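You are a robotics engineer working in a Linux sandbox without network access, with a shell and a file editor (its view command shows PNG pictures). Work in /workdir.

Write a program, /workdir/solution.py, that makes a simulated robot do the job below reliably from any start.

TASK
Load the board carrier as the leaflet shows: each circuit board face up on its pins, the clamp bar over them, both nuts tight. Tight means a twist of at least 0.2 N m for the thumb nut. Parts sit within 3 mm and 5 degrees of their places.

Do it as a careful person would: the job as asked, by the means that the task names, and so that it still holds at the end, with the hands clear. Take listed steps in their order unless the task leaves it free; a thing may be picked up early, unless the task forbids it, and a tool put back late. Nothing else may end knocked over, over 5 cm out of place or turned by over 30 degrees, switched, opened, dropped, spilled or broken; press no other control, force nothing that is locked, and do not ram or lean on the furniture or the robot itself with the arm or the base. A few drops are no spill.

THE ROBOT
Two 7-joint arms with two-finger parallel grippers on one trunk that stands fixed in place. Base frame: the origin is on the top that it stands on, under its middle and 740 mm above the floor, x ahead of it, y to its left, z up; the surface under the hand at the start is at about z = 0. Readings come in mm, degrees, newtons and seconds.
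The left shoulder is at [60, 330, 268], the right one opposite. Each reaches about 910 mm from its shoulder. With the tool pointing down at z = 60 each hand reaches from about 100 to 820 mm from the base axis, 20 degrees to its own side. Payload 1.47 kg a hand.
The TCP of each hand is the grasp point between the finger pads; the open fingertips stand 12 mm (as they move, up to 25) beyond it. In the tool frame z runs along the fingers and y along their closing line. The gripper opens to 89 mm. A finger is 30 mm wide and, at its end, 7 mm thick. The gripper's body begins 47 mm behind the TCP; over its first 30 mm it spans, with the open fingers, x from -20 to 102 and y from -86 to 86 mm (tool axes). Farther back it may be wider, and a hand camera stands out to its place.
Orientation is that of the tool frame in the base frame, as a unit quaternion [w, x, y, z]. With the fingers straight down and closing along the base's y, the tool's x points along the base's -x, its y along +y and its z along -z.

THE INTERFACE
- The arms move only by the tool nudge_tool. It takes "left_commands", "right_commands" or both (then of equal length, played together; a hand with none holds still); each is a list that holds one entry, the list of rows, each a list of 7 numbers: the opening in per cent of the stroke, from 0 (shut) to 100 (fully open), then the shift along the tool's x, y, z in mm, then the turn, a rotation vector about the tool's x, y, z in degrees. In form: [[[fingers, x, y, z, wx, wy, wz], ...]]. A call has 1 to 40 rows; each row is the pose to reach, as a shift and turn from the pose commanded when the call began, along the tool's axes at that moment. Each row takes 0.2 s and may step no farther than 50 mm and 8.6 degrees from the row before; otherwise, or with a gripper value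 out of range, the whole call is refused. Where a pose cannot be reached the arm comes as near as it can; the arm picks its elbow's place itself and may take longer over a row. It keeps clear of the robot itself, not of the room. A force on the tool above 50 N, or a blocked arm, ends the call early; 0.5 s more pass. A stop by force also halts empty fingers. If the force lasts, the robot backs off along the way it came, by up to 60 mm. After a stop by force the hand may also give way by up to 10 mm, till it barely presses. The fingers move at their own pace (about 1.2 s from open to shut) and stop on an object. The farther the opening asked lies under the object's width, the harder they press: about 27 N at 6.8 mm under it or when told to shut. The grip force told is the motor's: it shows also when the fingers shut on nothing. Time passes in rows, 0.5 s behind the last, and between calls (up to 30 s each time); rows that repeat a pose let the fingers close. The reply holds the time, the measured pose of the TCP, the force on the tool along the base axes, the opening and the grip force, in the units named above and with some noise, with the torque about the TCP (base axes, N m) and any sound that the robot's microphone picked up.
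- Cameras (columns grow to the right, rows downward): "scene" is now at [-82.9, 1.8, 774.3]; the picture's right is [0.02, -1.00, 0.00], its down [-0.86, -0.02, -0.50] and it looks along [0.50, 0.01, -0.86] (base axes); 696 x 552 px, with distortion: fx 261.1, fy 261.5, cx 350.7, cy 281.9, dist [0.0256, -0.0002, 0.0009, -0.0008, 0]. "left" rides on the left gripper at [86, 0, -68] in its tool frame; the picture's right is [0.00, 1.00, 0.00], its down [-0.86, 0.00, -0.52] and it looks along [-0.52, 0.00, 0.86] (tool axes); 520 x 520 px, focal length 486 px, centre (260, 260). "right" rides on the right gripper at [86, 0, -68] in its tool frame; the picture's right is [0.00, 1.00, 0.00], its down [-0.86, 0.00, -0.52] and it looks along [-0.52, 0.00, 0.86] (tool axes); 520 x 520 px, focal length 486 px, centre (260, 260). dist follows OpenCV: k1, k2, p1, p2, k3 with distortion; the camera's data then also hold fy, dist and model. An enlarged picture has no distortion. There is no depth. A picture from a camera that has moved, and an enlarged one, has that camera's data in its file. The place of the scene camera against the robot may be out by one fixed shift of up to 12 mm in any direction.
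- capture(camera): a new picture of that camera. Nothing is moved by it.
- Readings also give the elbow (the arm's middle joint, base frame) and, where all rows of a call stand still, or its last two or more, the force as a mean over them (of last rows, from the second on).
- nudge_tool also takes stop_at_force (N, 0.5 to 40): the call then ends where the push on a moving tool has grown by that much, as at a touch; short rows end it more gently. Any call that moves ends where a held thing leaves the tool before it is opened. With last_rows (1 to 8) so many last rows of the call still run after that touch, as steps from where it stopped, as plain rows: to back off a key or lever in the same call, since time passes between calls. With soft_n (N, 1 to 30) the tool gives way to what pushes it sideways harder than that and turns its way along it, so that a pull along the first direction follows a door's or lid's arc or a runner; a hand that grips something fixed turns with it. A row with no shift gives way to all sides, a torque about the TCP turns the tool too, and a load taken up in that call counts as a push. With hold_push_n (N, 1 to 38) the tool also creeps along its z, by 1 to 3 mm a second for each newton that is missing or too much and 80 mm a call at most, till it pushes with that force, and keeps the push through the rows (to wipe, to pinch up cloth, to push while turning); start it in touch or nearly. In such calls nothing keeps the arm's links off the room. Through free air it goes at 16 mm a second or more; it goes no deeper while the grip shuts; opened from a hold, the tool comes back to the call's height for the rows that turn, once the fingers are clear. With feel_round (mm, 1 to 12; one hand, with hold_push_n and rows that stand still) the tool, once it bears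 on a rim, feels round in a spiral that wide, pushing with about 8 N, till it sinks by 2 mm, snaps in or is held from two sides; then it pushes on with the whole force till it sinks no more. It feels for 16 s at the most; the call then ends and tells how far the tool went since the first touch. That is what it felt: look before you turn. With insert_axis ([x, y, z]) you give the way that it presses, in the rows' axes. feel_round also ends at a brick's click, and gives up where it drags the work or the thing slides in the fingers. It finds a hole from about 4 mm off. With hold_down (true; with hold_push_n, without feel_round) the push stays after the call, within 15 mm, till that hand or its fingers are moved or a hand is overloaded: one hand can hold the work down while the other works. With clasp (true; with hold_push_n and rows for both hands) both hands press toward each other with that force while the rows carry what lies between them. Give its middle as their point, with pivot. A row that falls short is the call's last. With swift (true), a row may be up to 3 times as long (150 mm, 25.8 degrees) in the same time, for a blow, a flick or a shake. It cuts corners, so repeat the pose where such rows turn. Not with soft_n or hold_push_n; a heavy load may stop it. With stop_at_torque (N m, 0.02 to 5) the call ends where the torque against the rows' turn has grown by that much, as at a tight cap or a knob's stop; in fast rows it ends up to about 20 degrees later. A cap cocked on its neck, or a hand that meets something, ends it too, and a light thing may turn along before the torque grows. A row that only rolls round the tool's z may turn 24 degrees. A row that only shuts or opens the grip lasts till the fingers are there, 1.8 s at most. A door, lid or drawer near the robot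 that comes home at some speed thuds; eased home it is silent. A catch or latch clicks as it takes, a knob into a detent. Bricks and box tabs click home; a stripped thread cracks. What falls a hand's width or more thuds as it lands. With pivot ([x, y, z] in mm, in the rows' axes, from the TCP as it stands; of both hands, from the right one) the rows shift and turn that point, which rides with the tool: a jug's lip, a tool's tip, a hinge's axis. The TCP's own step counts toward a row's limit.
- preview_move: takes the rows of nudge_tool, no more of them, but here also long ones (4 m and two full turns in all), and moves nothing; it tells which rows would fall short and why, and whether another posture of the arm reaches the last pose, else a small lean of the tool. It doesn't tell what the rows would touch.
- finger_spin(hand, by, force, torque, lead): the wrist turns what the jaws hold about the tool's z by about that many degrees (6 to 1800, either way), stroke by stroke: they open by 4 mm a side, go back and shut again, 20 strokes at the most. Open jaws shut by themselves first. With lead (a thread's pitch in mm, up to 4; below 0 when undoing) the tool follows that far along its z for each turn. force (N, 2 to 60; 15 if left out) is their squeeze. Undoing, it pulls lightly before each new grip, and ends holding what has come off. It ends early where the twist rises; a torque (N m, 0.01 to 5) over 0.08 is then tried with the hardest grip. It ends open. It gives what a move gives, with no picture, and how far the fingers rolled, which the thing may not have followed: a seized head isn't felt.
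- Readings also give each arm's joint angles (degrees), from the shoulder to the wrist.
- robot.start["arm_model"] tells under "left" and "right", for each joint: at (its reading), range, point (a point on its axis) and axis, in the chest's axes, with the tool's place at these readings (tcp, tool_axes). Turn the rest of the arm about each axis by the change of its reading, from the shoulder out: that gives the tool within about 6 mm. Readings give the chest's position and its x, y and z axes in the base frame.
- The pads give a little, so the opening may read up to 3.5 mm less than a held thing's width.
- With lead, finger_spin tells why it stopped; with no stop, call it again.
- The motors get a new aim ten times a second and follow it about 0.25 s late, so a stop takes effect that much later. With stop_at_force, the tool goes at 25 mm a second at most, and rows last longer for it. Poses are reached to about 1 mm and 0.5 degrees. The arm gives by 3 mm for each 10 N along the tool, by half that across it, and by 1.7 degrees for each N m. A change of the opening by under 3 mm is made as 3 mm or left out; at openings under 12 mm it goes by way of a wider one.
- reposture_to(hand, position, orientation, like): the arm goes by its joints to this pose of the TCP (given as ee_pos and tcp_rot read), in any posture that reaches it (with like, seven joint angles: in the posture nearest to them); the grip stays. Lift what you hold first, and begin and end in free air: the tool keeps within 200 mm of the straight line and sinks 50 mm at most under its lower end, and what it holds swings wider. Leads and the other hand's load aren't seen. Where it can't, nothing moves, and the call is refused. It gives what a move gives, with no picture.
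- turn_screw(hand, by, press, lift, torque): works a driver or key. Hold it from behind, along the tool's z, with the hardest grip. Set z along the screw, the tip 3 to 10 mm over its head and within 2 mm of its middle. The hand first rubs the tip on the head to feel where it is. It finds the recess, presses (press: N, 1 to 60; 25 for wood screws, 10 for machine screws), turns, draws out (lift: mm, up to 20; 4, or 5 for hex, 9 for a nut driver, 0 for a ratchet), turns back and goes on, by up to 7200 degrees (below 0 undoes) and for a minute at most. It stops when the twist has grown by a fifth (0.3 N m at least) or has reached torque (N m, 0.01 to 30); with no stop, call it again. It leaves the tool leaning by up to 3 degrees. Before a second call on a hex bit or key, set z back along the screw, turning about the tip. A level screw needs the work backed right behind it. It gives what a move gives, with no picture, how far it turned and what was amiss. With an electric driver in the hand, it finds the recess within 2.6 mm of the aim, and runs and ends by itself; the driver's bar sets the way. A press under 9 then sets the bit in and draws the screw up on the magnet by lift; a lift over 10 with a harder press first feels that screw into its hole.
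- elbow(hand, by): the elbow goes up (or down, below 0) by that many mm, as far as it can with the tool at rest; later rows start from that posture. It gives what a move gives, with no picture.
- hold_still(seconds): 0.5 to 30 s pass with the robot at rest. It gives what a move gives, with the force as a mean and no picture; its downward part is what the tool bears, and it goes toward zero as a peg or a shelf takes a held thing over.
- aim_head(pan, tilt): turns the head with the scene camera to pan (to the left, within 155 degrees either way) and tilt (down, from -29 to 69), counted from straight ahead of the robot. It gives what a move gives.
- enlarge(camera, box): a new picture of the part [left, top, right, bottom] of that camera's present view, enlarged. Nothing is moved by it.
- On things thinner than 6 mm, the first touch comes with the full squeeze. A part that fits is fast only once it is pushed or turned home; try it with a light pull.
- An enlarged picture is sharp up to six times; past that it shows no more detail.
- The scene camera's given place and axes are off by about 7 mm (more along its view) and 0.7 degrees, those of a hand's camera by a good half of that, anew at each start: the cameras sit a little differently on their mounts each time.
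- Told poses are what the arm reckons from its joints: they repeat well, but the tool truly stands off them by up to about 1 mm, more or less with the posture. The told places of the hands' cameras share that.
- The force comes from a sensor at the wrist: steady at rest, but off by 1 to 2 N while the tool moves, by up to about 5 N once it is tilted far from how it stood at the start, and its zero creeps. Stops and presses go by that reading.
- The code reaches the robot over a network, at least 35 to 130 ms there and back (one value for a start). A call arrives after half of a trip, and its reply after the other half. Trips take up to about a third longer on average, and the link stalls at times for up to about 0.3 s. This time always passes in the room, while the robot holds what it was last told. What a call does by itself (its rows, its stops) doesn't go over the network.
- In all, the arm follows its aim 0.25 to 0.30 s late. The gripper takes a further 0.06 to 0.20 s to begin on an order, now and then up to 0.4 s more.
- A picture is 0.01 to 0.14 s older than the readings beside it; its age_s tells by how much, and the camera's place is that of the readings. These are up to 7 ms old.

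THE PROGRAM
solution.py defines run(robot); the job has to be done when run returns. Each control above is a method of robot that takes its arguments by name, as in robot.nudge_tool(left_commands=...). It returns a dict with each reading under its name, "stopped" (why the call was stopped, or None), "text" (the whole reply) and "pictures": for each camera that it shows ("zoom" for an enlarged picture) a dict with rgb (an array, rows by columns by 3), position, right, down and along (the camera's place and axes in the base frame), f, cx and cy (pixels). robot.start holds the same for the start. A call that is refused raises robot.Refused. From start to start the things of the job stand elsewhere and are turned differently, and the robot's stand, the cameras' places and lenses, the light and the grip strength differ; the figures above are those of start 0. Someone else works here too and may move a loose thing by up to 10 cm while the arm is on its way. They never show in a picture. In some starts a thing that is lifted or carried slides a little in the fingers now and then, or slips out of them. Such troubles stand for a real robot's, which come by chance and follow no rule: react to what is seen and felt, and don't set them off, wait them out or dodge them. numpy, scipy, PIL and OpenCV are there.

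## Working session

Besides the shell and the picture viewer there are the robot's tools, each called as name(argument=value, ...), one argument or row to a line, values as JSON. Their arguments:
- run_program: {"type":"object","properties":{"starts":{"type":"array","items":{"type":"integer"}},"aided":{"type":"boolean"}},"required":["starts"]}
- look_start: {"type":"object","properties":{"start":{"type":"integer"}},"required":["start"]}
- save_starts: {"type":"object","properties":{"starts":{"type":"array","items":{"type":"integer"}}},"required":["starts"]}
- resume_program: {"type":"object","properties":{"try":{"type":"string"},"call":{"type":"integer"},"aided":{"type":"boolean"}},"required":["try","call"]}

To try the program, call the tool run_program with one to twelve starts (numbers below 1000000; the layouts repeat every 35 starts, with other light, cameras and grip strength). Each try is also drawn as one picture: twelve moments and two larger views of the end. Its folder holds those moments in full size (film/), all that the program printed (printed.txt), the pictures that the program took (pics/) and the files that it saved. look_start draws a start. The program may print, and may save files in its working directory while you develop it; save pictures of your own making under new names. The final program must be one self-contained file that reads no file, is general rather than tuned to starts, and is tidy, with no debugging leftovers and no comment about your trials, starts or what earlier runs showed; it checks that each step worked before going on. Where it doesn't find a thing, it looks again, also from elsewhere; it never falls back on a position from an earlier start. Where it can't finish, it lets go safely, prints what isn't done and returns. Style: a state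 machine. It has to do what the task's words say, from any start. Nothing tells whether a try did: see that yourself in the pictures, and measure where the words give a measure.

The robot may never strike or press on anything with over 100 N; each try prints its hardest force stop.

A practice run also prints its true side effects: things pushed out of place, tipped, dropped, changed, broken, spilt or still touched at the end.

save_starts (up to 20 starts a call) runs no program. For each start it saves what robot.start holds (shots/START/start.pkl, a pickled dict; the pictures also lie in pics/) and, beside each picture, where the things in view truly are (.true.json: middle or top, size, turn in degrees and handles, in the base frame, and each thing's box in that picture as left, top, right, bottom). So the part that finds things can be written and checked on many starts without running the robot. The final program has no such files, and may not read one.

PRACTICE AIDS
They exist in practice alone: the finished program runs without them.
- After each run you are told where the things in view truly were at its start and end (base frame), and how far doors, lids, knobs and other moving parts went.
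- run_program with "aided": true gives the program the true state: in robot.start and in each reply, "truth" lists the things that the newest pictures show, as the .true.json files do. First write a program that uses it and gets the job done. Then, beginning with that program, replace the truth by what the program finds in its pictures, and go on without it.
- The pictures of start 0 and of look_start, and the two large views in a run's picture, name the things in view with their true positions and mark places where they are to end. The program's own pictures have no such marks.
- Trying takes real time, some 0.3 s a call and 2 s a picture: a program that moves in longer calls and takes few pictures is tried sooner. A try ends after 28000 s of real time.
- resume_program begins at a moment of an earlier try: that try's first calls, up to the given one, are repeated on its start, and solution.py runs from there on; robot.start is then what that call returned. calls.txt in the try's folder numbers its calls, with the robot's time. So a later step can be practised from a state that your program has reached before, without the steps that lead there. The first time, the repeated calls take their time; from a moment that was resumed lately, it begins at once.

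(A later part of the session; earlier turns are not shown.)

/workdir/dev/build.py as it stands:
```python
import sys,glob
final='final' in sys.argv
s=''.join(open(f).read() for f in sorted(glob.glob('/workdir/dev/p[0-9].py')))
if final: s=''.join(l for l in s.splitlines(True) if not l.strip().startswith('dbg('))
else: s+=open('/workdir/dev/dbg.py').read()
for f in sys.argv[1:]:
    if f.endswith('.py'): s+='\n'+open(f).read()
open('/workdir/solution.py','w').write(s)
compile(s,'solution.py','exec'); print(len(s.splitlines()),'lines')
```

```bash
cd /workdir; cat dev/p4.py
```

```text
# ---------------------------------------------------------------- the job

@dataclass
class Handling:
    width: float        # between the fingers
    depth: float        # of the fingertips under the thing's top
    floor: float        # the deepest that the corner of a leaning fingertip may go
    yaws: tuple         # of the hand against the thing
    tops: tuple         # heights at which its top may be found, the usual one first
    entry: float        # how far over its seat it meets the pins or studs
    aside: float        # how far along the tool's x the camera looks at it from
    lying: np.ndarray   # the spread of a fit when it lies free
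    gripped: np.ndarray  # and when it is between the fingers
    good: float         # the score from which a close sighting is believed


BAR_TOP = PAD_TOP + BOARD_THICK + BAR_THICK
HANDLING = {
    **{kind: Handling(wide, 7.5, 10, (90, -90), (REST_TOP + BOARD_THICK, BOARD_THICK, PIN_TOP),
                      PIN_TOP - PAD_TOP, 0, ANYHOW, ANYHOW, 0.85)
       for kind, (wide, _) in BOARD_SIZES.items()},
    'bar': Handling(28, 9, 9, (0, 180), (BAR_THICK, BAR_TOP), STUD_TOP - BAR_TOP + BAR_THICK, 110,
                    np.array([20, 20, 8, 0.1, 3, 20]), np.array([0.01, 20, 8, 0.1, 12, 20]), 0.88),
    'nut': Handling(26, 11.5, 15, tuple(range(0, 360, 30)), (NUT_TALL, NUT_TALL + BAR_TOP),
                    STUD_TOP - BAR_TOP, 0, np.array([20, 20, 8, 0.1, 0.1, 20]), ANYHOW, 0.62)}
LOOK_HEIGHT = 60.0
SAFE_HEIGHT = 110.0
PITCH = 1.0
SNUG, TIGHT = 0.1, 0.32     # N m
PATIENCE = 7                # setbacks in a row
MOST_STEPS = 500


@dataclass(eq=False)
class Part:
    name: str
    kind: str
    seat: np.ndarray            # in the carrier's frame
    side: int = 0               # where it waits: 1 on the left, -1 on the right
    place: np.ndarray = None    # where it was last known to be
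    seen: bool = False
    done: bool = False
    tight: bool = False

    @property
    def shape(self):
        return SHAPES[self.kind]

    @property
    def handling(self):
        return HANDLING[self.kind]

    def grip(self, yaw, lean):
        """The tool's pose, in the part's frame, when it holds the part."""
        depth = min(self.handling.depth, self.handling.floor - 15 * abs(np.sin(np.radians(lean))))
        return (pose_at(z=-depth, yaw=yaw) @ FINGERS_DOWN @ turned([0, lean, 0])
                @ pose_at(z=-tip_reach(self.handling.width)))

    def load(self, in_hand):
        """Balls round the part, in the tool's frame."""
        wide, long, _ = self.shape.size
        places = np.unique([(t * max(wide - long, 0) / 2, 0, -5) for t in np.linspace(-1, 1, 9)], axis=0)
        return np.c_[carry(in_hand, places), np.full(len(places), np.hypot(min(wide, long), long) / 2)]

    def alike(self, pose):
        """This pose, and the others in which the part looks the same."""
        return [pose @ pose_at(yaw=yaw) for yaw in np.arange(0, 360, self.shape.period or 30)]

    def off(self, pose, other):
        """By how many mm and degrees two poses of the part differ."""
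        step = min((as_step(inverse(other) @ each) for each in self.alike(pose)), key=lambda s: abs(s[5]))
        return np.linalg.norm(step[:3]), np.linalg.norm(step[3:] if self.shape.period else step[3:5])


def visit(pose, aside):
    """The tool's poses for work at a pose: where it looks from, the pose itself, and its way out."""
    return [pose @ pose_at(aside, 0, -LOOK_HEIGHT), pose, pose @ pose_at(z=-LOOK_HEIGHT)]


class State(Enum):
    SURVEY = auto()
    CALIBRATE = auto()
    LOCATE = auto()
    CHOOSE = auto()
    HUNT = auto()
    APPROACH = auto()
    GRASP = auto()
    CARRY = auto()
    INSERT = auto()
    STAGE = auto()
    WIND = auto()
    VERIFY = auto()
    RECOVER = auto()
    PUT_BACK = auto()
    FINISH = auto()


class Job:
    """The state machine. Each state is the method of its name, and gives the next state."""

    def __init__(self, robot):
        self.rig = Rig(robot)
        self.arms = list(self.rig.arms.values())
        self.parts = [Part(f'{kind} board on pad {index + 1}', kind, pad_seat(index), side)
                      for index, (kind, _, _, side) in enumerate(PADS)]
        self.parts += [Part('clamp bar', 'bar', BAR_SEAT), Part('first nut', 'nut', nut_seat(-1)),
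                       Part('second nut', 'nut', nut_seat(1))]
        self.boards, self.bar, self.nuts = self.parts[:-3], self.parts[-3], self.parts[-2:]
        self.part = self.arm = self.grip = self.in_hand = self.carrier = self.scene_error = None
        self.scene, self.scene_is_fresh = [], False
        self.misses = []        # kinds and places where a close look found no such part
        self.setbacks = 0
        self.free_twist = 0.0   # what the torque sensor reads with open fingers

    def run(self, state=State.SURVEY):
        for _ in range(MOST_STEPS):
            if state is State.FINISH:
                break
            dbg('state', state, self)
            try:
                state = getattr(self, state.name.lower())()
            except Setback as setback:
                print(f'{state.name.lower()}: {setback}')
                self.setbacks += 1
                state = State.RECOVER if self.setbacks <= PATIENCE else State.FINISH
        dbg('state', State.FINISH, self)
        self.finish()

    def seat(self, part):
        return self.carrier @ part.seat

    def carrier_shape(self):
        return carrier_shape([i for i, board in enumerate(self.boards) if board.done], self.bar.done)

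    # ------------------------------------------------------------ finding

    def photograph(self):
        """The scene camera's whole view, and the bench in three enlarged pieces."""
        whole = View(self.rig.picture('scene'))
        views = [whole]
        for y in (-330, 40, 410):
            pixels = whole.project(np.array([(x, y + dy, 0) for x in (60, 700) for dy in (-210, 210)]))
            box = np.r_[np.maximum(pixels.min(0), 0), np.minimum(pixels.max(0), whole.clear.shape[::-1])]
            views.append(View(self.rig.picture('scene', box)))
        for view in views:
            view.camera = view.told @ (np.eye(4) if self.scene_error is None else self.scene_error)
            dbg('view', 'scene', view)
        return views

    def survey(self):
        """Clear the view and find the carrier."""
        calibrated, room, left = self.scene_error is not None, self.rig.room, self.rig.arms['left']
        if not calibrated:
            room.cabinet = max(room.cabinet, (left.balls(left.posture) @ (0, 1, 0, 1)).max() + 15)
        for arm in self.arms:
            arm.park()
        if not calibrated:
            self.rig.call('aim_head', pan=room.pan, tilt=60 + 4 * (self.setbacks % 3))
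        self.scene, self.scene_is_fresh = self.photograph(), True
        shape, views = self.carrier_shape(), self.scene[1:]
        found = [fit(shape, self.carrier, views, RESTING, 6.0)] if calibrated else []
        if not found or found[0].score < 0.8:
            found += search(shape, views, (120, 560, -280, 380), PLATE_TOP, RESTING if calibrated else SCENE)
        best = max(found, key=lambda sighting: sighting.score, default=None)
        dbg('fit', 'carrier', shape, best, self.scene[2])
        if best is None or best.score < 0.65:
            raise Setback("the carrier isn't seen")
        self.carrier = level(best.pose, PLATE_TOP) if calibrated else best.pose
        if calibrated:
            return State.LOCATE
        return State.SURVEY if self.turn_post_away() else State.CALIBRATE

    def turn_post_away(self):
        """Choose another pan if the post's bracket would be in the way of turning a nut."""
        room = self.rig.room
        studs = np.array([(*self.seat(nut)[:2, 3], 97, 0) for nut in self.nuts])
        pan = next((pan for pan in (room.pan, 20, -20, 35, -35) if gaps(studs, room.post(pan)) > 54), room.pan)
        changed, room.pan = pan != room.pan, pan
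        return changed

    def map_room(self):
        room, edge = self.rig.room, find_bench_edge(self.scene[0])
        leaflet = find_leaflet(self.scene[0], (420, 640, -300, 320))
        room.cabinet = 480.0 if edge is None else edge
        room.leaflet = room.leaflet if leaflet is None else leaflet
        dbg('print', 'room', room.cabinet, room.leaflet is not None and as_step(level(room.leaflet, 0)))

    def calibrate(self):
        """Learn how the three cameras sit, from their views of the empty carrier."""
        self.map_room()
        seen, self.carrier = self.carrier, level(self.carrier, PLATE_TOP)
        for arm in self.arms[::-1]:
            self.arm = arm
            self.calibrate_hand()
        self.scene_error = inverse(self.scene[0].told) @ self.carrier @ inverse(seen) @ self.scene[0].camera
        dbg('print', 'scene error', as_step(self.scene_error))
        for view in self.scene:
            view.camera = view.told @ self.scene_error
        self.map_room()
        for part in self.parts:
            part.place = pose_at(y=400 * part.side) @ self.seat(part)
        self.setbacks = 0
        return State.LOCATE

    def calibrate_hand(self):
        arm, plans = self.arm, []
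        for yaw in range(0, 360, 20):
            pose = pose_at(*self.carrier[:2, 3], 165 + 10 * self.setbacks, yaw) @ FINGERS_DOWN @ pose_at(x=70)
            plans += filter(None, [arm.plan([pose], STROKE)])
        plans = sorted((plan for plan in plans if plan.cost < 4), key=lambda plan: plan.posture[6])
        if len(plans) < 5:
            raise Setback(f"the {arm.side} hand can't get round the carrier")
        views, arm.mount = [], np.eye(4)
        for index in np.linspace(0, len(plans) - 1, 4).round().astype(int):
            arm.travel(plans[index])
            views.append(arm.look())
        shape = self.carrier_shape()
        found = search(shape, views[:1], around(self.carrier, 50), PLATE_TOP, RESTING, 1,
                       yaw_of(self.carrier) + np.arange(-4, 5))
        sighting, mount = calibrate(shape, level(found[0].pose if found else self.carrier, PLATE_TOP), views,
                                    np.array([30, 30, 0.05, 0.01, 0.01, 20]),
                                    np.array([4, 4, 4, 0.4, 0.4, 0.4]), np.array([0.15] * 3 + [0.03] * 3))
        dbg('fit', 'carrier', shape, sighting, views[0])
        dbg('print', 'mount', arm.side, as_step(mount))
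        if sighting.score < 0.75:
            raise Setback(f"the {arm.side} camera can't be calibrated")
        arm.mount, self.carrier = mount, sighting.pose

    def bench(self):
        """The region in which the parts may lie."""
        cabinet = self.rig.room.cabinet
        return 70, 700, max(cabinet - BENCH_WIDE, -580), min(cabinet, 660)

    def locate(self):
        """Check the boards that are in, and find the loose parts, in the scene camera's views."""
        views = self.scene[1:]
        for board in self.boards:
            if board.done and not self.bar.done:
                sighting = fit(board.shape, self.seat(board), views, LEVEL, 4.0)
                dbg('print', 'review', board.name, sighting.score, sighting.seen, board.off(sighting.pose, self.seat(board)))
                board.done = sighting.score > 0.7 and board.off(sighting.pose, self.seat(board))[0] < 2.5
        if self.rig.room.leaflet is not None:
            for view in views:
                view.hide(carry(self.rig.room.leaflet, LEAFLET.corners() + (0, LEAFLET_LONG / 2, 0)))
        for kind, shape in SHAPES.items():
            parts = [part for part in self.parts if part.kind == kind and not part.done]
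            if not parts:
                continue
            taken = [self.seat(part) for part in self.parts if part.kind == kind and part.done]
            taken += [place for missed, place in self.misses if missed == kind]
            found = search(shape, views, self.bench(), HANDLING[kind].tops[0], RESTING, 6)
            dbg('print', kind, [(np.round(as_step(s.pose)[[0, 1, 5]]).tolist(), round(float(s.score), 2), round(s.seen, 2)) for s in found if s.score > 0.6])
            poses = [s.pose for s in found if s.score > 0.85 and s.seen > 0.5
                     and all(apart(s.pose, place) > (25 if kind == 'nut' else 10) for place in taken)]
            distances = np.array([[apart(part.place, pose) for pose in poses] for part in parts])
            pairs = dict(zip(*linear_sum_assignment(distances)))
            for index, part in enumerate(parts):
                part.seen = index in pairs
                part.place = poses[pairs[index]] if part.seen else part.place
        return State.CHOOSE

    def sight(self, view, near, radius):
        """The pose of the part in a hand's view, within a radius of a pose; None if it isn't there."""
        part, handling = self.part, self.part.handling
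        others = [self.seat(other) if other.done else other.place for other in self.parts
                  if other.kind == part.kind and other is not part and (other.done or other.seen)]
        found = [fit(part.shape, part.place, [view], handling.lying, 9.0)]
        for top in (*handling.tops, None):
            found = [s for s in found if s.score > handling.good and s.seen > 0.45 and tilt_of(s.pose) < 30
                     and -3 < s.pose[2, 3] < 70 and all(apart(s.pose, other) > 12 for other in others)]
            if found or top is None:
                break
            found = search(part.shape, [view], around(near, radius), top, handling.lying)
        if not found:
            dbg('fit', 'missed', part.shape, fit(part.shape, part.place, [view], handling.lying, 9.0), view)
            return None
        dbg('fit', part.kind, part.shape, found[0], view)
        return found[0].pose if tilt_of(found[0].pose) > 3 else level(found[0].pose, found[0].pose[2, 3])

    def hunt(self):
        """Look for the part with the hands' cameras, first where it was, then all over the bench."""
        _, _, right, left = self.bench()
        spots = [pose_at(x, y) for x in (170, 370, 570) for y in np.linspace(right + 100, left - 100, 6)]
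        for spot in [self.part.place] + sorted(spots, key=lambda spot: apart(spot, self.part.place)):
            looks = [(arm.plan([pose_at(*spot[:2, 3], 210, yaw + 20 * self.setbacks) @ FINGERS_DOWN
                                @ pose_at(x=80)], STROKE), arm) for arm in self.arms for yaw in range(0, 360, 45)]
            looks = [(plan.cost + apart(spot, arm.base) / 100, plan, arm) for plan, arm in looks if plan]
            if not looks:
                continue
            _, plan, self.arm = min(looks, key=lambda look: look[0])
            self.arm.set_opening(STROKE)
            self.arm.travel(plan)
            pose = self.sight(self.arm.look(), spot, 150)
            if pose is not None:
                self.part.place, self.part.seen = pose, True
                return State.APPROACH
        raise Setback(f"the {self.part.name} isn't seen anywhere")

    # ------------------------------------------------------------ taking

    def choose(self):
        waiting = [part for part in self.parts if not part.done] + [nut for nut in self.nuts if not nut.tight]
        if not waiting:
            return State.FINISH
        self.part = waiting[0]
        if self.part is self.bar and not self.scene_is_fresh:
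            return State.SURVEY
        if self.part.done:
            self.part.place = self.seat(self.part)
        return State.APPROACH if self.part.seen else State.HUNT

    def on_stud(self, pose):
        return self.part.kind == 'nut' and apart(pose, self.seat(self.part)) < 4 and pose[2, 3] < STUD_TOP + 25

    def stroke_cost(self, arm, posture):
        """What it costs that a nut can't be turned far from this posture."""
        return -arm.free_roll(1, self.part.handling.width + 9, posture) / 100

    def plan_delivery(self, arm, grip, goal, near):
        """The best plan for bringing the part, held thus, over a goal, and the pose it would get there."""
        choices, load = [], self.part.load(inverse(grip))
        for pose in self.part.alike(goal):
            plan = arm.plan(visit(pose @ grip, -30), self.part.handling.width + 9, load, near)
            if plan:
                plan.cost += abs(plan.posture[6] - near[6]) / 200
                plan.cost += self.stroke_cost(arm, plan.posture) if self.on_stud(goal) else 0
                choices.append((plan, pose))
        return min(choices, key=lambda choice: choice[0].cost, default=(None, None))

    def staging_place(self):
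        return raised(self.seat(self.bar), NUT_TALL)

    def plan_pick(self):
        """Which arm takes the part, with what grip and from what posture. Upright if it can be."""
        part, handling, choices = self.part, self.part.handling, []
        for leans in ([0], [15, -15], [28, -28]):
            for arm, yaw, lean in product(self.arms, handling.yaws, leans):
                grip = part.grip(yaw, lean)
                grasp = part.place @ grip
                plan = arm.plan(visit(grasp, handling.aside), handling.width + 18)
                if plan is None:
                    continue
                if self.on_stud(part.place):
                    onward = Plan(self.stroke_cost(arm, plan.posture), plan.posture)
                else:
                    goal = self.staging_place() if lean and part.kind == 'nut' else self.seat(part)
                    onward = self.plan_delivery(arm, grip, goal, plan.posture)[0]
                if onward:
                    effort = apart(grasp, arm.base) / 300 + 0.3 * (arm is not self.arm) + abs(lean) / 4
                    choices.append((plan.cost + onward.cost + effort, arm, grip, plan))
            choices.sort(key=lambda choice: choice[0])
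            if choices and (choices[0][0] < 10 or self.on_stud(part.place)):
                break
        if not choices:
            raise Setback(f'the {part.name} is out of reach')
        choices = [choice for choice in choices if choice[0] < choices[0][0] + 4]
        dbg('print', 'pick', [(round(c[0], 1), c[1].side, round(tilt_of(c[2]))) for c in choices[:4]])
        return choices[self.setbacks // 2 % len(choices)][1:]

    def approach(self):
        """Go over the part and take a close look."""
        part = self.part
        self.arm, self.grip, plan = self.plan_pick()
        self.arm.set_opening(part.handling.width + 18)
        self.arm.travel(plan)
        view, expected = self.arm.look(), part.place
        pose = self.sight(view, expected, 25)
        if pose is None:
            self.misses.append((part.kind, expected))
            raise Setback(f"the {part.name} isn't where it was")
        if not part.shape.period:
            pose = pose_at(*pose[:3, 3], yaw_of(expected))
        part.place = min(part.alike(pose), key=lambda each: abs(wrap(yaw_of(each) - yaw_of(expected))))
        if part.kind != 'nut' and part.off(pose, self.seat(part))[0] < 5 and self.is_seated(view):
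            return State.VERIFY
        return State.GRASP if max(part.off(pose, expected)) < 20 else State.APPROACH

    def grasp(self):
        arm, part, handling = self.arm, self.part, self.part.handling
        grasp = part.place @ self.grip
        arm.glide(grasp @ pose_at(z=-24))
        if arm.move(grasp, 3, stop_at_force=4):
            # A fingertip has touched. Leave the room that the tips need as they close.
            arm.glide(arm.aim @ pose_at(z=tip_reach(arm.opening) - tip_reach(handling.width) - 0.2))
        view = arm.look()
        sighting = fit(part.shape, part.place, [view], handling.gripped, 4.0)
        dbg('fit', 'between', part.shape, sighting, view)
        if sighting.score < 0.55 or part.off(sighting.pose, part.place)[0] > 4:
            raise Setback(f'the {part.name} has been moved')
        self.in_hand = inverse(arm.pose) @ part.place
        self.in_hand[1, 3] = 0
        if self.in_hand[2, 3] > tip_reach(handling.width) + 0.5:
            raise Setback(f"the fingers can't get down beside the {part.name}")
        self.squeeze()
        if self.on_stud(part.place):
            return State.WIND
        arm.load = part.load(self.in_hand)
        if arm.move(raised(arm.aim, 12), 5, stop_at_force=15):
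            arm.load = arm.load[:0]
            raise Setback(f"the {part.name} doesn't come free")
        arm.glide(arm.aim @ pose_at(z=12 - LOOK_HEIGHT), 12)
        return State.STAGE if part.kind == 'nut' and tilt_of(self.in_hand) > 3 else State.CARRY

    def is_gripped(self):
        return abs(self.arm.opening - self.part.handling.width) < 4

    def squeeze(self):
        self.free_twist = self.arm.reading('ft_torque')[2]
        self.arm.set_opening(self.part.handling.width - 9)
        if not self.is_gripped():
            raise Setback(f"the {self.part.name} isn't between the fingers")

    def let_go(self):
        self.arm.set_opening(self.part.handling.width + 9)
        self.arm.load = self.arm.load[:0]
        self.arm.glide(self.arm.aim @ pose_at(z=-LOOK_HEIGHT))

    # ------------------------------------------------------------ fitting

    def bring(self, goal):
        """Carry the part over a goal. Gives the pose that it is to get there."""
        plan, pose = self.plan_delivery(self.arm, inverse(self.in_hand), goal, self.arm.posture)
        if plan is None:
            raise Setback(f"the {self.part.name} can't be brought to its place")
        self.arm.travel(plan)
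        return pose

    def lower(self, goal, entry):
        """Lower the held part to a goal till it touches. Gives how far over the goal it stays."""
        target = goal @ inverse(self.in_hand)
        self.arm.glide(raised(target, entry + 4))
        self.arm.move(raised(target, -2.5), 1.5, stop_at_force=5)
        if not self.is_gripped():
            raise Setback(f'the {self.part.name} has slipped out')
        height = (self.arm.pose @ self.in_hand)[2, 3] - goal[2, 3]
        dbg('print', 'height', height)
        return height

    def measure_hold(self, view):
        """See how the part now sits in the fingers."""
        part, expected = self.part, self.arm.pose @ self.in_hand
        held = max((fit(part.shape, expected, [view], part.handling.gripped, reach) for reach in (4.0, 12.0)),
                   key=lambda sighting: sighting.score)
        dbg('fit', 'held', part.shape, held, view)
        dbg('print', 'slid', as_step(inverse(expected) @ held.pose))
        if held.score < 0.55 or not self.is_gripped():
            raise Setback(f"the {part.name} isn't seen in the hand")
        self.in_hand = inverse(self.arm.pose) @ held.pose
        view.hide(carry(held.pose, part.shape.corners(2)))

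    def measure_carrier(self, view):
        sighting = fit(self.carrier_shape(), self.carrier, [view], RESTING, 6.0)
        dbg('fit', 'carrier', self.carrier_shape(), sighting, view)
        if sighting.score < 0.55:
            raise Setback("the carrier isn't where it was")
        self.carrier = level(sighting.pose, sighting.pose[2, 3])

    def carry(self):
        self.bring(self.seat(self.part))
        return State.INSERT

    def insert(self):
        arm, part = self.arm, self.part
        view = arm.look()
        self.measure_hold(view)
        self.measure_carrier(view)
        if part.kind == 'nut' and (tilt_of(self.in_hand) > 4 or abs(self.in_hand[0, 3]) > 2):
            return State.STAGE
        heading = yaw_of(arm.pose @ self.in_hand)
        seat = min(part.alike(self.seat(part)), key=lambda pose: abs(wrap(yaw_of(pose) - heading)))
        height = self.lower(seat, part.handling.entry)
        if part.kind == 'nut':
            if not 1.5 < height < part.handling.entry + 2.5:
                raise Setback(f"the {part.name} doesn't find its stud")
            arm.move(raised(arm.aim, -0.8))
            part.place, arm.load = raised(seat, height), arm.load[:0]
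            return State.WIND
        if height > 2.5:
            raise Setback(f"the {part.name} doesn't go down")
        self.let_go()
        part.place = seat
        return State.VERIFY

    def set_down(self, goal):
        pose = self.bring(goal)
        self.lower(pose, 8)
        self.let_go()
        self.part.place = pose

    def stage(self):
        """Set a nut that is held askew down on the bar, to take it again upright."""
        self.set_down(self.staging_place())
        return State.APPROACH

    def is_seated(self, view):
        part = self.part
        sighting = fit(part.shape, part.place, [view], part.handling.lying, 6.0)
        if part is not self.bar and sighting.score > part.handling.good - 0.1:
            view = copy(view)
            view.clear = view.clear.copy()
            view.hide(carry(sighting.pose, part.shape.corners(2)))
        self.measure_carrier(view)
        distance, angle = part.off(sighting.pose, self.seat(part))
        dbg('fit', 'placed', part.shape, sighting, view)
        dbg('print', 'placed', distance, angle, sighting.pose[2, 3] - self.seat(part)[2, 3])
        return (sighting.score > part.handling.good - 0.1 and angle < 3.5
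                and distance < (3.5 if part.kind == 'nut' else 2.5))

    def verify(self):
        self.scene_is_fresh = False
        if not self.is_seated(self.arm.look()):
            self.part.tight = False
            raise Setback(f"the {self.part.name} isn't in its seat")
        self.part.done, self.setbacks, self.misses = True, 0, []
        return State.CHOOSE

    # ------------------------------------------------------------ the nuts

    def regrip(self):
        """Open, roll back as far as there is room, and take the nut again."""
        arm, opening = self.arm, self.part.handling.width + 9
        arm.set_opening(opening)
        back = arm.free_roll(-1, opening, arm.posture)
        if back < 10 or arm.roll(-back)[1]:
            raise Setback(f'there is no room to turn the {self.part.name}')
        self.squeeze()

    def screw(self, limit, target):
        """Turn the nut on, by `limit` degrees at most, till its twist reaches the target.

        Strokes are long while it runs free and short once it bears. Gives the angle and the twist.
        """
        arm, gone, twist, bearing_till = self.arm, 0.0, 0.0, 25.0 * self.part.done
        while gone < limit - 1 and twist < target:
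            room = min(arm.free_roll(1, self.part.handling.width + 9, arm.posture), limit - gone)
            if room < min(15, limit - gone):
                self.regrip()
                continue
            if gone < bearing_till:
                angle, stopped = arm.roll(min(room, 6), PITCH)
            else:
                angle, stopped = arm.roll(room, PITCH, stop_at_torque=SNUG)
            if not self.is_gripped():
                raise Setback(f'the {self.part.name} has left the fingers')
            gone += max(angle, 1)
            twist = arm.reading('ft_torque')[2] - self.free_twist
            if stopped or twist > SNUG / 2:
                bearing_till = gone + 25
        return gone, twist

    def wind(self):
        """Start the first nut, run the second one down, then tighten the two in turn."""
        nut, other = self.part, self.nuts[self.part is self.nuts[0]]
        turns_left = (nut.place[2, 3] - self.seat(nut)[2, 3]) / PITCH
        if not other.done:
            # A nut that is run down alone levers the bar off the other stud.
            self.screw(360 * min(4.5, turns_left - 1.5), SNUG)
        else:
            target = TIGHT if nut.done else SNUG
            gone, twist = self.screw(360 * (turns_left + 3), target)
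            dbg('print', 'wound', gone, twist)
            if twist < target:
                raise Setback(f"the {nut.name} doesn't get tight")
            nut.tight, other.tight = nut.done, other.tight and gone < 45
        nut.place = self.arm.pose @ self.in_hand
        self.let_go()
        return State.VERIFY

    # ------------------------------------------------------------ when something goes wrong

    def is_carrying(self):
        return self.arm is not None and len(self.arm.load) > 0 and self.is_gripped()

    def withdraw(self):
        """Take the hand up, open unless it still carries the part."""
        arm = self.arm
        if not self.is_carrying():
            if len(arm.load):
                self.part.place = level(arm.pose @ self.in_hand, self.part.handling.tops[0])
                arm.load = arm.load[:0]
            if self.part and arm.opening < self.part.handling.width + 7:
                arm.set_opening(self.part.handling.width + 9)
        arm.rise(SAFE_HEIGHT)

    def recover(self):
        if self.arm:
            self.withdraw()
        if self.is_carrying():
            return State.CARRY if self.setbacks % 2 else State.PUT_BACK
        return State.SURVEY

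    def put_back(self):
        self.set_down(self.part.place)
        return State.SURVEY

    def finish(self):
        """Set down what is still held, take the hands away and tell what isn't done."""
        steps = [self.withdraw] if self.arm else []
        steps += [self.put_back] if self.is_carrying() else []
        for step in steps + [arm.park for arm in self.arms]:
            try:
                step()
            except Setback as setback:
                print(f'finish: {setback}')
        undone = [f"the {part.name} isn't in place" for part in self.parts if not part.done]
        undone += [f"the {nut.name} isn't tight" for nut in self.nuts if nut.done and not nut.tight]
        print('Not done: ' + '; '.join(undone) if undone else 'The carrier is loaded.')


def run(robot):
    Job(robot).run()
```

```bash
cd /workdir; cat dev/p2.py; cat dev/dbg.py; cat dev/x4.py; cat dev/resume.py
```

```text
# ---------------------------------------------------------------- seeing

# How far a fit may take a thing from where it is expected: shift and turn along its level axes.
LEVEL = np.array([20, 20, 0.02, 0.01, 0.01, 20])
RESTING = np.array([20, 20, 0.7, 0.1, 0.1, 20])
SCENE = np.array([20, 20, 10, 0.7, 0.7, 20])
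ANYHOW = np.array([20, 20, 8, 12, 12, 20])
BLEED = np.array([0.35, -0.35, 0.35])   # pixels by which light spreads over an edge, by channel


class View:
    """A picture, its camera's pose, and the parts of it that are hidden."""

    def __init__(self, picture, correction=np.eye(4)):
        told = np.eye(4)
        axes = np.c_[picture['right'], picture['down'], picture['along']]
        told[:3, :3], told[:3, 3] = Rotation.from_matrix(axes).as_matrix(), picture['position']
        self.told, self.camera = told, told @ correction
        self.focal = np.array([picture['f'], picture.get('fy', picture['f'])])
        self.centre = np.array([picture['cx'], picture['cy']]) - 0.5
        self.lens = picture.get('dist')
        rgb = cv2.GaussianBlur(np.asarray(picture['rgb'], np.float32), (0, 0), 0.7)
        self.channels = [rgb[..., 1].copy(), rgb[..., 0] - 1.6 * rgb[..., 1], rgb[..., 0].copy()]
        self.clear = np.zeros(rgb.shape[:2], np.uint8)
        self.clear[3:-3, 3:-3] = 1

    def project(self, points):
        local = (points - self.camera[:3, 3]) @ self.camera[:3, :3]
        flat = local[..., :2] / np.maximum(local[..., 2:], 1.0)
        if self.lens is not None:
            k1, k2, p1, p2, k3 = self.lens
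            x, y = np.moveaxis(np.clip(flat, -2.5, 2.5), -1, 0)
            r2 = x * x + y * y
            gain = 1 + k1 * r2 + k2 * r2 ** 2 + k3 * r2 ** 3
            flat = np.stack([x * gain + 2 * p1 * x * y + p2 * (r2 + 2 * x * x),
                             y * gain + p1 * (r2 + 2 * y * y) + 2 * p2 * x * y], -1)
        return flat * self.focal + self.centre

    def hide(self, corners):
        """Ignore from now on what lies behind the convex body with these corners."""
        pixels = np.clip(self.project(corners), -5000, 5000).astype(np.int32)
        cv2.fillConvexPoly(self.clear, cv2.convexHull(pixels), 0)

    def shows(self, points):
        pixels = np.round(self.project(points)).astype(int)
        columns = np.clip(pixels[..., 0], 0, self.clear.shape[1] - 1)
        return self.clear[np.clip(pixels[..., 1], 0, self.clear.shape[0] - 1), columns] > 0

    def from_above(self, channel, points):
        """The channel's values at a grid of points, and which of them are in view."""
        pixels = self.project(points).astype(np.float32)
        rows, columns = pixels.shape[0] // 2, pixels.shape[1] // 2
        stride = np.linalg.norm(pixels[rows, columns] - pixels[rows, columns - 1])
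        image = cv2.GaussianBlur(self.channels[channel], (0, 0), float(np.clip(stride / 2.5, 0.3, 6)))
        return (cv2.remap(image, pixels, None, cv2.INTER_LINEAR, borderMode=cv2.BORDER_REPLICATE),
                cv2.remap(self.clear, pixels, None, cv2.INTER_NEAREST))

    def match(self, rows, pose, reach):
        """Look for each edge sample within `reach` mm of where the pose puts it.

        Gives, for the samples in view: their places, the pixels that they move across their edge
        for each mm, how many pixels away the edge is, and whether one was there at all.
        """
        points = carry(pose, rows[:, PLACE])
        outward = rows[:, OUTWARD] @ pose[:3, :2].T
        facing = np.einsum('ij,ij->i', self.camera[:3, 3] - points, outward) > 0
        points = points - np.outer(facing * rows[:, WALL], pose[:3, 2])
        pixels = self.project(points)
        slopes = np.stack([self.project(points + 0.1 * axis) - pixels for axis in np.eye(3)], -1) * 10
        along = np.einsum('ijk,ik->ij', slopes, np.cross(pose[:3, 2], outward))
        along /= np.linalg.norm(along, axis=1, keepdims=True) + 1e-9
        across = along[:, ::-1] * (1, -1)
        rate = np.einsum('ij,ijk->ik', across, slopes)
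        scale = np.einsum('ij,ij->i', rate, outward)
        way = (np.sign(scale) * rows[:, SIGN])[:, None]
        across, rate, scale = across * way, rate * way, np.abs(scale)
        use = self.shows(points) & (rows[:, LIMIT] >= reach) & (rows[:, LIMIT] * scale > 1.6)
        rows, points, pixels, along, across, rate, scale = (
            a[use] for a in (rows, points, pixels, along, across, rate, scale))

        radius = np.clip(reach * scale, 1.5, 45)
        steps = np.arange(-2 * np.ceil(radius.max(initial=2)) - 2, 2 * np.ceil(radius.max(initial=2)) + 3) / 2
        profile = np.zeros((len(rows), len(steps)))
        for channel, image in enumerate(self.channels):
            mine = rows[:, CHANNEL] == channel
            for aside in (-1, 0, 1) if mine.any() else ():
                at = (pixels[mine] + aside * along[mine])[:, None] + steps[:, None] * across[mine, None]
                profile[mine] += map_coordinates(image, [at[..., 1], at[..., 0]], order=1, mode='nearest') / 3
        rise, steps = profile[:, 2:] - profile[:, :-2], steps[1:-1]
        before, here, after = rise[:, :-2], rise[:, 1:-1], rise[:, 2:]
        distance = np.abs(steps[1:-1]) / radius[:, None]
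        peaks = (here >= before) & (here > after) & (distance <= 1) & (here > rows[:, [CONTRAST]] / 2)
        best = np.arange(len(rows)), np.argmax(peaks * here * (1 - 0.5 * distance ** 2), axis=1)
        bend = np.minimum(before[best] - 2 * here[best] + after[best], -1e-6)
        offset = steps[1:-1][best[1]] + np.clip(0.25 * (before[best] - after[best]) / bend, -0.5, 0.5)
        return points, rate, offset + BLEED[rows[:, CHANNEL].astype(int)], peaks[best]


def motion_rates(points, rate, pivot):
    """How the edges move in the picture with a shift and a turn about the pivot."""
    return np.c_[rate, np.radians(np.cross(points - pivot, rate))]


def robust_step(rates, offsets, spread, so_far):
    """The step that best explains the offsets, unmoved by strays and held back by `spread`."""
    step, prior = np.zeros(rates.shape[1]), 1 / np.square(spread)
    for _ in range(5):
        misses = offsets - rates @ step
        width = max(0.5, 1.5 * np.median(np.abs(misses)))
        weights = 1 / (width ** 2 + misses ** 2)
        step = np.linalg.solve((rates.T * weights) @ rates + np.diag(prior),
                               (rates.T * weights) @ offsets - prior * so_far)
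    return step


def reaches(first):
    return [first] + [r for r in (9, 6, 4, 2.5, 1.8, 1.25, 0.85, 0.7) if r < first]


@dataclass
class Sighting:
    pose: np.ndarray
    score: float    # the share of the edges in view that lie where they should
    seen: float     # the share of all edges that are in view


def judge(shape, pose, views):
    good = count = 0
    for view in views:
        _, _, offsets, found = view.match(shape.edges, pose, 0.7)
        good, count = good + np.sum(found & (np.abs(offsets) < 1.5)), count + len(found)
    points = carry(pose, shape.edges[:, PLACE])
    seen = np.any([view.shows(points) for view in views], axis=0).mean()
    return Sighting(pose, good / max(count, 1), float(seen))


def fit(shape, pose, views, spread, reach=4.0):
    """Move a pose until the shape's edges lie on those in the views."""
    total, heading = np.zeros(6), np.kron(np.eye(2), turn([0, 0, yaw_of(pose)]))
    for distance in reaches(reach):
        rates, offsets = [], []
        for view in views:
            points, rate, offset, found = view.match(shape.edges, pose, distance)
            rates.append(motion_rates(points[found], rate[found], pose[:3, 3]))
            offsets.append(offset[found])
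        if sum(map(len, offsets)) < 10:
            return Sighting(pose, 0.0, 0.0)
        step = robust_step(np.vstack(rates) @ heading, np.concatenate(offsets), spread, total)
        pose, total = stepped(pose, heading @ step), total + step
    return judge(shape, pose, views)


def calibrate(shape, pose, views, spread, mount_spread, wobble):
    """Fit a thing's pose and the mounting error of the camera that took all the views.

    `wobble` is how much each view's told pose may be out besides. Gives the sighting and the
    correction, which multiplies the camera's told pose from the right.
    """
    spread = np.r_[spread, mount_spread, np.tile(wobble, len(views))]
    total = np.zeros(len(spread))

    def correction(step):
        return stepped(np.eye(4), step)

    for distance in reaches(10.0):
        rates, offsets = [], []
        for index, view in enumerate(views):
            points, rate, offset, found = view.match(shape.edges, pose, distance)
            points, rate, axes = points[found], rate[found], view.camera[:3, :3]
            block = np.zeros((len(points), len(spread)))
            block[:, :6] = motion_rates(points, rate, pose[:3, 3])
            block[:, 6:12] = -motion_rates((points - view.camera[:3, 3]) @ axes, rate @ axes, 0)
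            block[:, 12 + 6 * index:18 + 6 * index] = block[:, 6:12]
            rates.append(block)
            offsets.append(offset[found])
        if sum(map(len, offsets)) < 30:
            return Sighting(pose, 0.0, 0.0), np.eye(4)
        step = robust_step(np.vstack(rates), np.concatenate(offsets), spread, total)
        pose, total = stepped(pose, step[:6]), total + step
        for view, own in zip(views, total[12:].reshape(-1, 6)):
            view.camera = view.told @ correction(total[6:12] + own)
    return judge(shape, pose, views), correction(total[6:12])


def grid(region, z, grain):
    """Points over the region (x from, x to, y from, y to); columns run along x, rows along y."""
    x, y = np.meshgrid(np.arange(region[0], region[1], grain), np.arange(region[2], region[3], grain))
    return np.stack([x, y, np.full(x.shape, z)], -1)


def around(pose, radius):
    x, y = pose[:2, 3]
    return x - radius, x + radius, y - radius, y + radius


def edge_directions(views, channel, points):
    """The direction of the edges at a grid of points, with a length up to 1 for strong ones."""
    total, count = np.zeros(points.shape[:2] + (2,), np.float32), 0
    for view in views:
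        image, clear = view.from_above(channel, points)
        clear = cv2.erode(clear, np.ones((3, 3)))[..., None]
        slope = np.stack(np.gradient(cv2.GaussianBlur(image, (0, 0), 0.8))[::-1], -1)
        total += clear * slope / (np.linalg.norm(slope, axis=-1, keepdims=True) + 7)
        count = count + clear
    return cv2.GaussianBlur(total / np.maximum(count, 1), (0, 0), 0.8)


def guesses(shape, views, region, z, count, yaws=None):
    """The level poses in the region at which the shape's edges match the views best."""
    rows, grain = shape.edges[shape.edges[:, LIMIT] > 5], shape.grain
    half = int(np.linalg.norm(rows[:, :2], axis=1).max() / grain) + 2
    height = z + np.mean(rows[:, 2] - rows[:, WALL] / 2)
    points = grid(np.add(region, np.array([-1, 1, -1, 1]) * half * grain), height, grain)
    channels = sorted(set(rows[:, CHANNEL].astype(int)))
    field = np.concatenate([edge_directions(views, channel, points) for channel in channels], -1)
    if yaws is None:
        yaws = np.arange(0, max(shape.period, 1), min(6.0, 190 / half))
    scores = []
    for yaw in yaws:
        spun = placed(rows, pose_at(yaw=yaw))
        cells = np.round(spun[:, :2] / grain).astype(int) + half
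        template = np.zeros((2 * half + 1, 2 * half + 1, field.shape[2]), np.float32)
        for axis in (0, 1):
            layer = 2 * np.searchsorted(channels, rows[:, CHANNEL]) + axis
            np.add.at(template, (cells[:, 1], cells[:, 0], layer), spun[:, 3 + axis] * rows[:, SIGN])
        scores.append(cv2.matchTemplate(field, template, cv2.TM_CCORR) / len(rows))
    best, which = np.max(scores, axis=0), np.argmax(scores, axis=0)
    peaks = np.argwhere((best == maximum_filter(best, 11)) & (best > 0.08))
    peaks = sorted(map(tuple, peaks), key=lambda cell: -best[cell])[:count]
    return [pose_at(*points[row + half, column + half, :2], z, yaws[which[row, column]])
            for row, column in peaks]


def search(shape, views, region, z, spread=LEVEL, count=3, yaws=None):
    """Sightings of a shape in a region, the best first."""
    starts = guesses(shape, views, region, z, count, yaws)
    if shape.period == 360:
        starts += [start @ pose_at(yaw=180) for start in starts]
    found = [fit(shape, start, views, spread, 6.0) for start in starts]
    distinct = []
    for sighting in sorted(found, key=lambda s: -s.score * min(1.0, s.seen + 0.3)):
        if all(apart(sighting.pose, other.pose) > 15 for other in distinct):
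            distinct.append(sighting)
    return distinct


def find_leaflet(view, region):
    """The leaflet's pose, from the middle of its lower edge; None if it isn't seen."""
    foot = Shape(LEAFLET.edges[LEAFLET.edges[:, 1] < 45], grain=3.0)
    starts = guesses(foot, [view], region, 0.0, 8, np.arange(-135, -44, 1.5))
    found = [fit(LEAFLET, start @ turned([LEAFLET_RISE, 0, 0]), [view],
                 np.array([30, 30, 2, 1, 1, 10]), 20.0) for start in starts]
    best = max(found, key=lambda s: s.score, default=None)
    return best.pose if best and best.score > 0.55 else None


def find_bench_edge(view):
    """The y of the bench's left edge, where the cabinet stands; None if it isn't seen."""
    points = grid((400, 720, 420, 860), 0.0, 2.0)
    image, _ = view.from_above(GREEN, points)
    fall = -np.median(np.gradient(np.log(cv2.GaussianBlur(image, (0, 0), 1.5) + 10), axis=0), axis=1)
    clear = np.flatnonzero(fall > max(0.025, 0.6 * fall.max()))
    return float(points[clear[0], 0, 1]) if len(clear) else None


# dev only
import pickle as _pickle
_n = [0]
np.set_printoptions(precision=2, suppress=True, linewidth=200)
_log = open('log.txt', 'w')
def _p(*a):
    print(*a, file=_log, flush=True)
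_print = print
def print(*a, **k):
    if not k:
        _print(*a, file=_log, flush=True)
    _print(*a, **k)
def dbg(what, *a):
    if what == 'print':
        _p('  ', *a)
    elif what == 'state':
        _p('STATE', a[0].name, a[1].part.name if a[1].part else '', 't=%.0f' % a[1].rig.readings['clock'], 'call', getattr(a[1].rig, '_calls', 0))
        if not hasattr(a[1].rig, '_calls'):
            rig = a[1].rig; rig._calls = 0; old = rig.call
            def call(control, **k):
                r = old(control, **k); rig._calls += 1
                if (r.get('stopped') and 'changed by as much' not in r['stopped']) or 'sound' in r.get('text', '').lower() or 'heard' in r.get('text', '').lower():
                    _p('   TEXT', control, [l for l in r['text'].split('\n') if not l.startswith(('left_', 'right_', 'chest', 'head', 'clock', 'left joints', 'right joints'))])
                return r
            rig.call = call
        try:
            j = a[1]
            _pickle.dump({k: v for k, v in j.__dict__.items() if k not in ('rig', 'scene', 'arm', 'arms', 'boards', 'bar', 'nuts')} | dict(
                state=a[0].name, arm=j.arm and j.arm.side, room=j.rig.room.__dict__,
                arms={s: {k: v for k, v in m.__dict__.items() if k not in ("rig", "chain")} for s, m in j.rig.arms.items()},
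                model={s: m.chain.__dict__ for s, m in j.rig.arms.items()},
                parts=[dict(p.__dict__) for p in j.parts], part=j.part and [p is j.part for p in j.parts].index(True)),
                open('job%03d.pkl' % j.rig._calls, 'wb'))
        except Exception as e:
            _p('no dump', e)
    elif what == 'go':
        arm, q, pose, r = a
        _p('   go', arm.side, pose[:3, 3].round(), 'q', q.round(), 'dq', np.abs(arm.posture - q).max().round(1), 'err', as_step(inverse(pose) @ arm.pose), r['stopped'] or '')
    elif what == 'move':
        arm, t, r = a
        _p('   move', t[:3, 3].round(1), 'err', np.r_[arm.pose[:3, 3] - t[:3, 3], as_step(inverse(t) @ arm.pose)[3:]], 'F', arm.reading('ft_force'), 'o', arm.opening, (r['stopped'] or '')[:70])
    elif what == 'roll':
        arm, ang, r = a
        _p('   roll %.0f' % ang, arm.pose[:3, 3], 'tilt %.2f' % tilt_of(arm.pose), 'o', arm.opening, arm.reading('grip_force'), 'F', arm.reading('ft_force'), 'T', arm.reading('ft_torque'), 'q', arm.posture.round(), (r['stopped'] or '')[:120])
    elif what == 'grip':
        arm, o, r = a
        _p('   grip', o, '->', arm.opening, arm.reading('grip_force'), 'F', arm.reading('ft_force'), r['stopped'] or '')
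    elif what == 'view':
        _n[0] += 1
        v = a[1]; v.name = 'v%03d_%s' % (_n[0], a[0])
        _pickle.dump(dict(picture=v.picture, camera=v.camera, clear=np.packbits(v.clear)), open(v.name + '.pkl', 'wb'))
    elif what == 'fit':
        name, shape, s, v = a
        if s is None: return
        _p('   fit', name, v.name, s.pose[:3, 3], 'yaw %.2f tilt %.2f score %.2f seen %.2f' % (yaw_of(s.pose), tilt_of(s.pose), s.score, s.seen))
        im = np.asarray(v.picture['rgb']).copy(); im[v.clear == 0] = im[v.clear == 0] // 2 + np.array([0, 30, 60], np.uint8)
        im = cv2.resize(im, None, fx=1.5, fy=1.5)
        pts, _, off, found = v.match(shape.edges, s.pose, 0.7)
        for p, o, f in zip(v.project(pts), off, found):
            cv2.circle(im, tuple(int(x) for x in ((p + 0.5) * 1.5 - 0.5) * 8), 10, (0, 255, 0) if f and abs(o) < 1.5 else (0, 120, 255), -1, cv2.LINE_AA, 3)
        cv2.imwrite('%s_%s.jpg' % (v.name, name), im[..., ::-1])
_view_init = View.__init__
def _init(self, picture, *a, **k):
    _view_init(self, picture, *a, **k); self.picture = picture; self.name = 'v'
View.__init__ = _init
def run(robot):
    job,state=restore(robot); rig=job.rig; arm=job.arm; other=arm.other
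    def prev(tag):
        r=robot.preview_move(left_commands=[[[76,0,0,z,0,0,0] for z in range(3,70,3)]]); 
        post=arm.chain.postures(arm.pose@pose_at(z=30)); q=post[np.abs(post-arm.posture).sum(1).argmin()]
        _p(tag,other.posture,arm.clearance(q[None],68,arm.load,other.posture)[0],r['text'][:400])
    prev('parked')
    cv2.imwrite('s.png',rig.picture('scene',[380,200,640,420])['rgb'][...,::-1].copy())
    for q in ([30,0,-20,75,0,105,0],[0,0,10,75,0,105,0],[-40,0,50,75,0,105,0],[-70,0,80,75,0,105,0],[110,0,-100,75,0,105,0]):
        q=np.array(q,float); pose=other.chain.forward(q[None])[0][0]
        try:
            rig.call('reposture_to',hand=other.side,position=pose[:3,3].tolist(),like=q.tolist(),orientation=np.roll(Rotation.from_matrix(pose[:3,:3]).as_quat(),1).tolist())
        except Setback as e: _p(e)
        prev(str(q))
"""python dev/resume.py RUN CALL [STATE] -> dev/_resume.py to be appended by build.py"""
import sys,base64,zlib
run,call=sys.argv[1],int(sys.argv[2])
blob=base64.b64encode(zlib.compress(open(f'/workdir/runs/{run}/job{call:03d}.pkl','rb').read())).decode()
state=sys.argv[3] if len(sys.argv)>3 else None
open('/workdir/dev/_resume.py','w').write(f'''
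def restore(robot):
    import base64,zlib
    d=_pickle.loads(zlib.decompress(base64.b64decode("{blob}")))
    def chain_init(self,model,chest): self.__dict__.update(model)
    Chain.__init__=chain_init
    start=dict(robot.start)
    if 'left_ee_pos' not in start: start=dict(robot.hold_still(seconds=0.5))
    start['arm_model']=d.pop('model'); start.setdefault('chest position',[0,0,268])
    start.setdefault('pictures',{{}})
    class Wrap:
        Refused=robot.Refused
        def __getattr__(s,k): return getattr(robot,k)
    w=Wrap(); w.start=start
    job=Job(w)
    job.rig.room.__dict__.update(d.pop('room'))
    for s,m in d.pop('arms').items(): job.rig.arms[s].__dict__.update(m)
    for p,q in zip(job.parts,d.pop('parts')): p.__dict__.update(q)
    i=d.pop('part'); job.part=None if i is None else job.parts[i]
    a=d.pop('arm'); job.arm=a and job.rig.arms[a]
    state=d.pop('state'); job.__dict__.update(d)
    return job,State[{state!r} or state]
def run(robot):
    job,state=restore(robot); job.run(state)
''')
```

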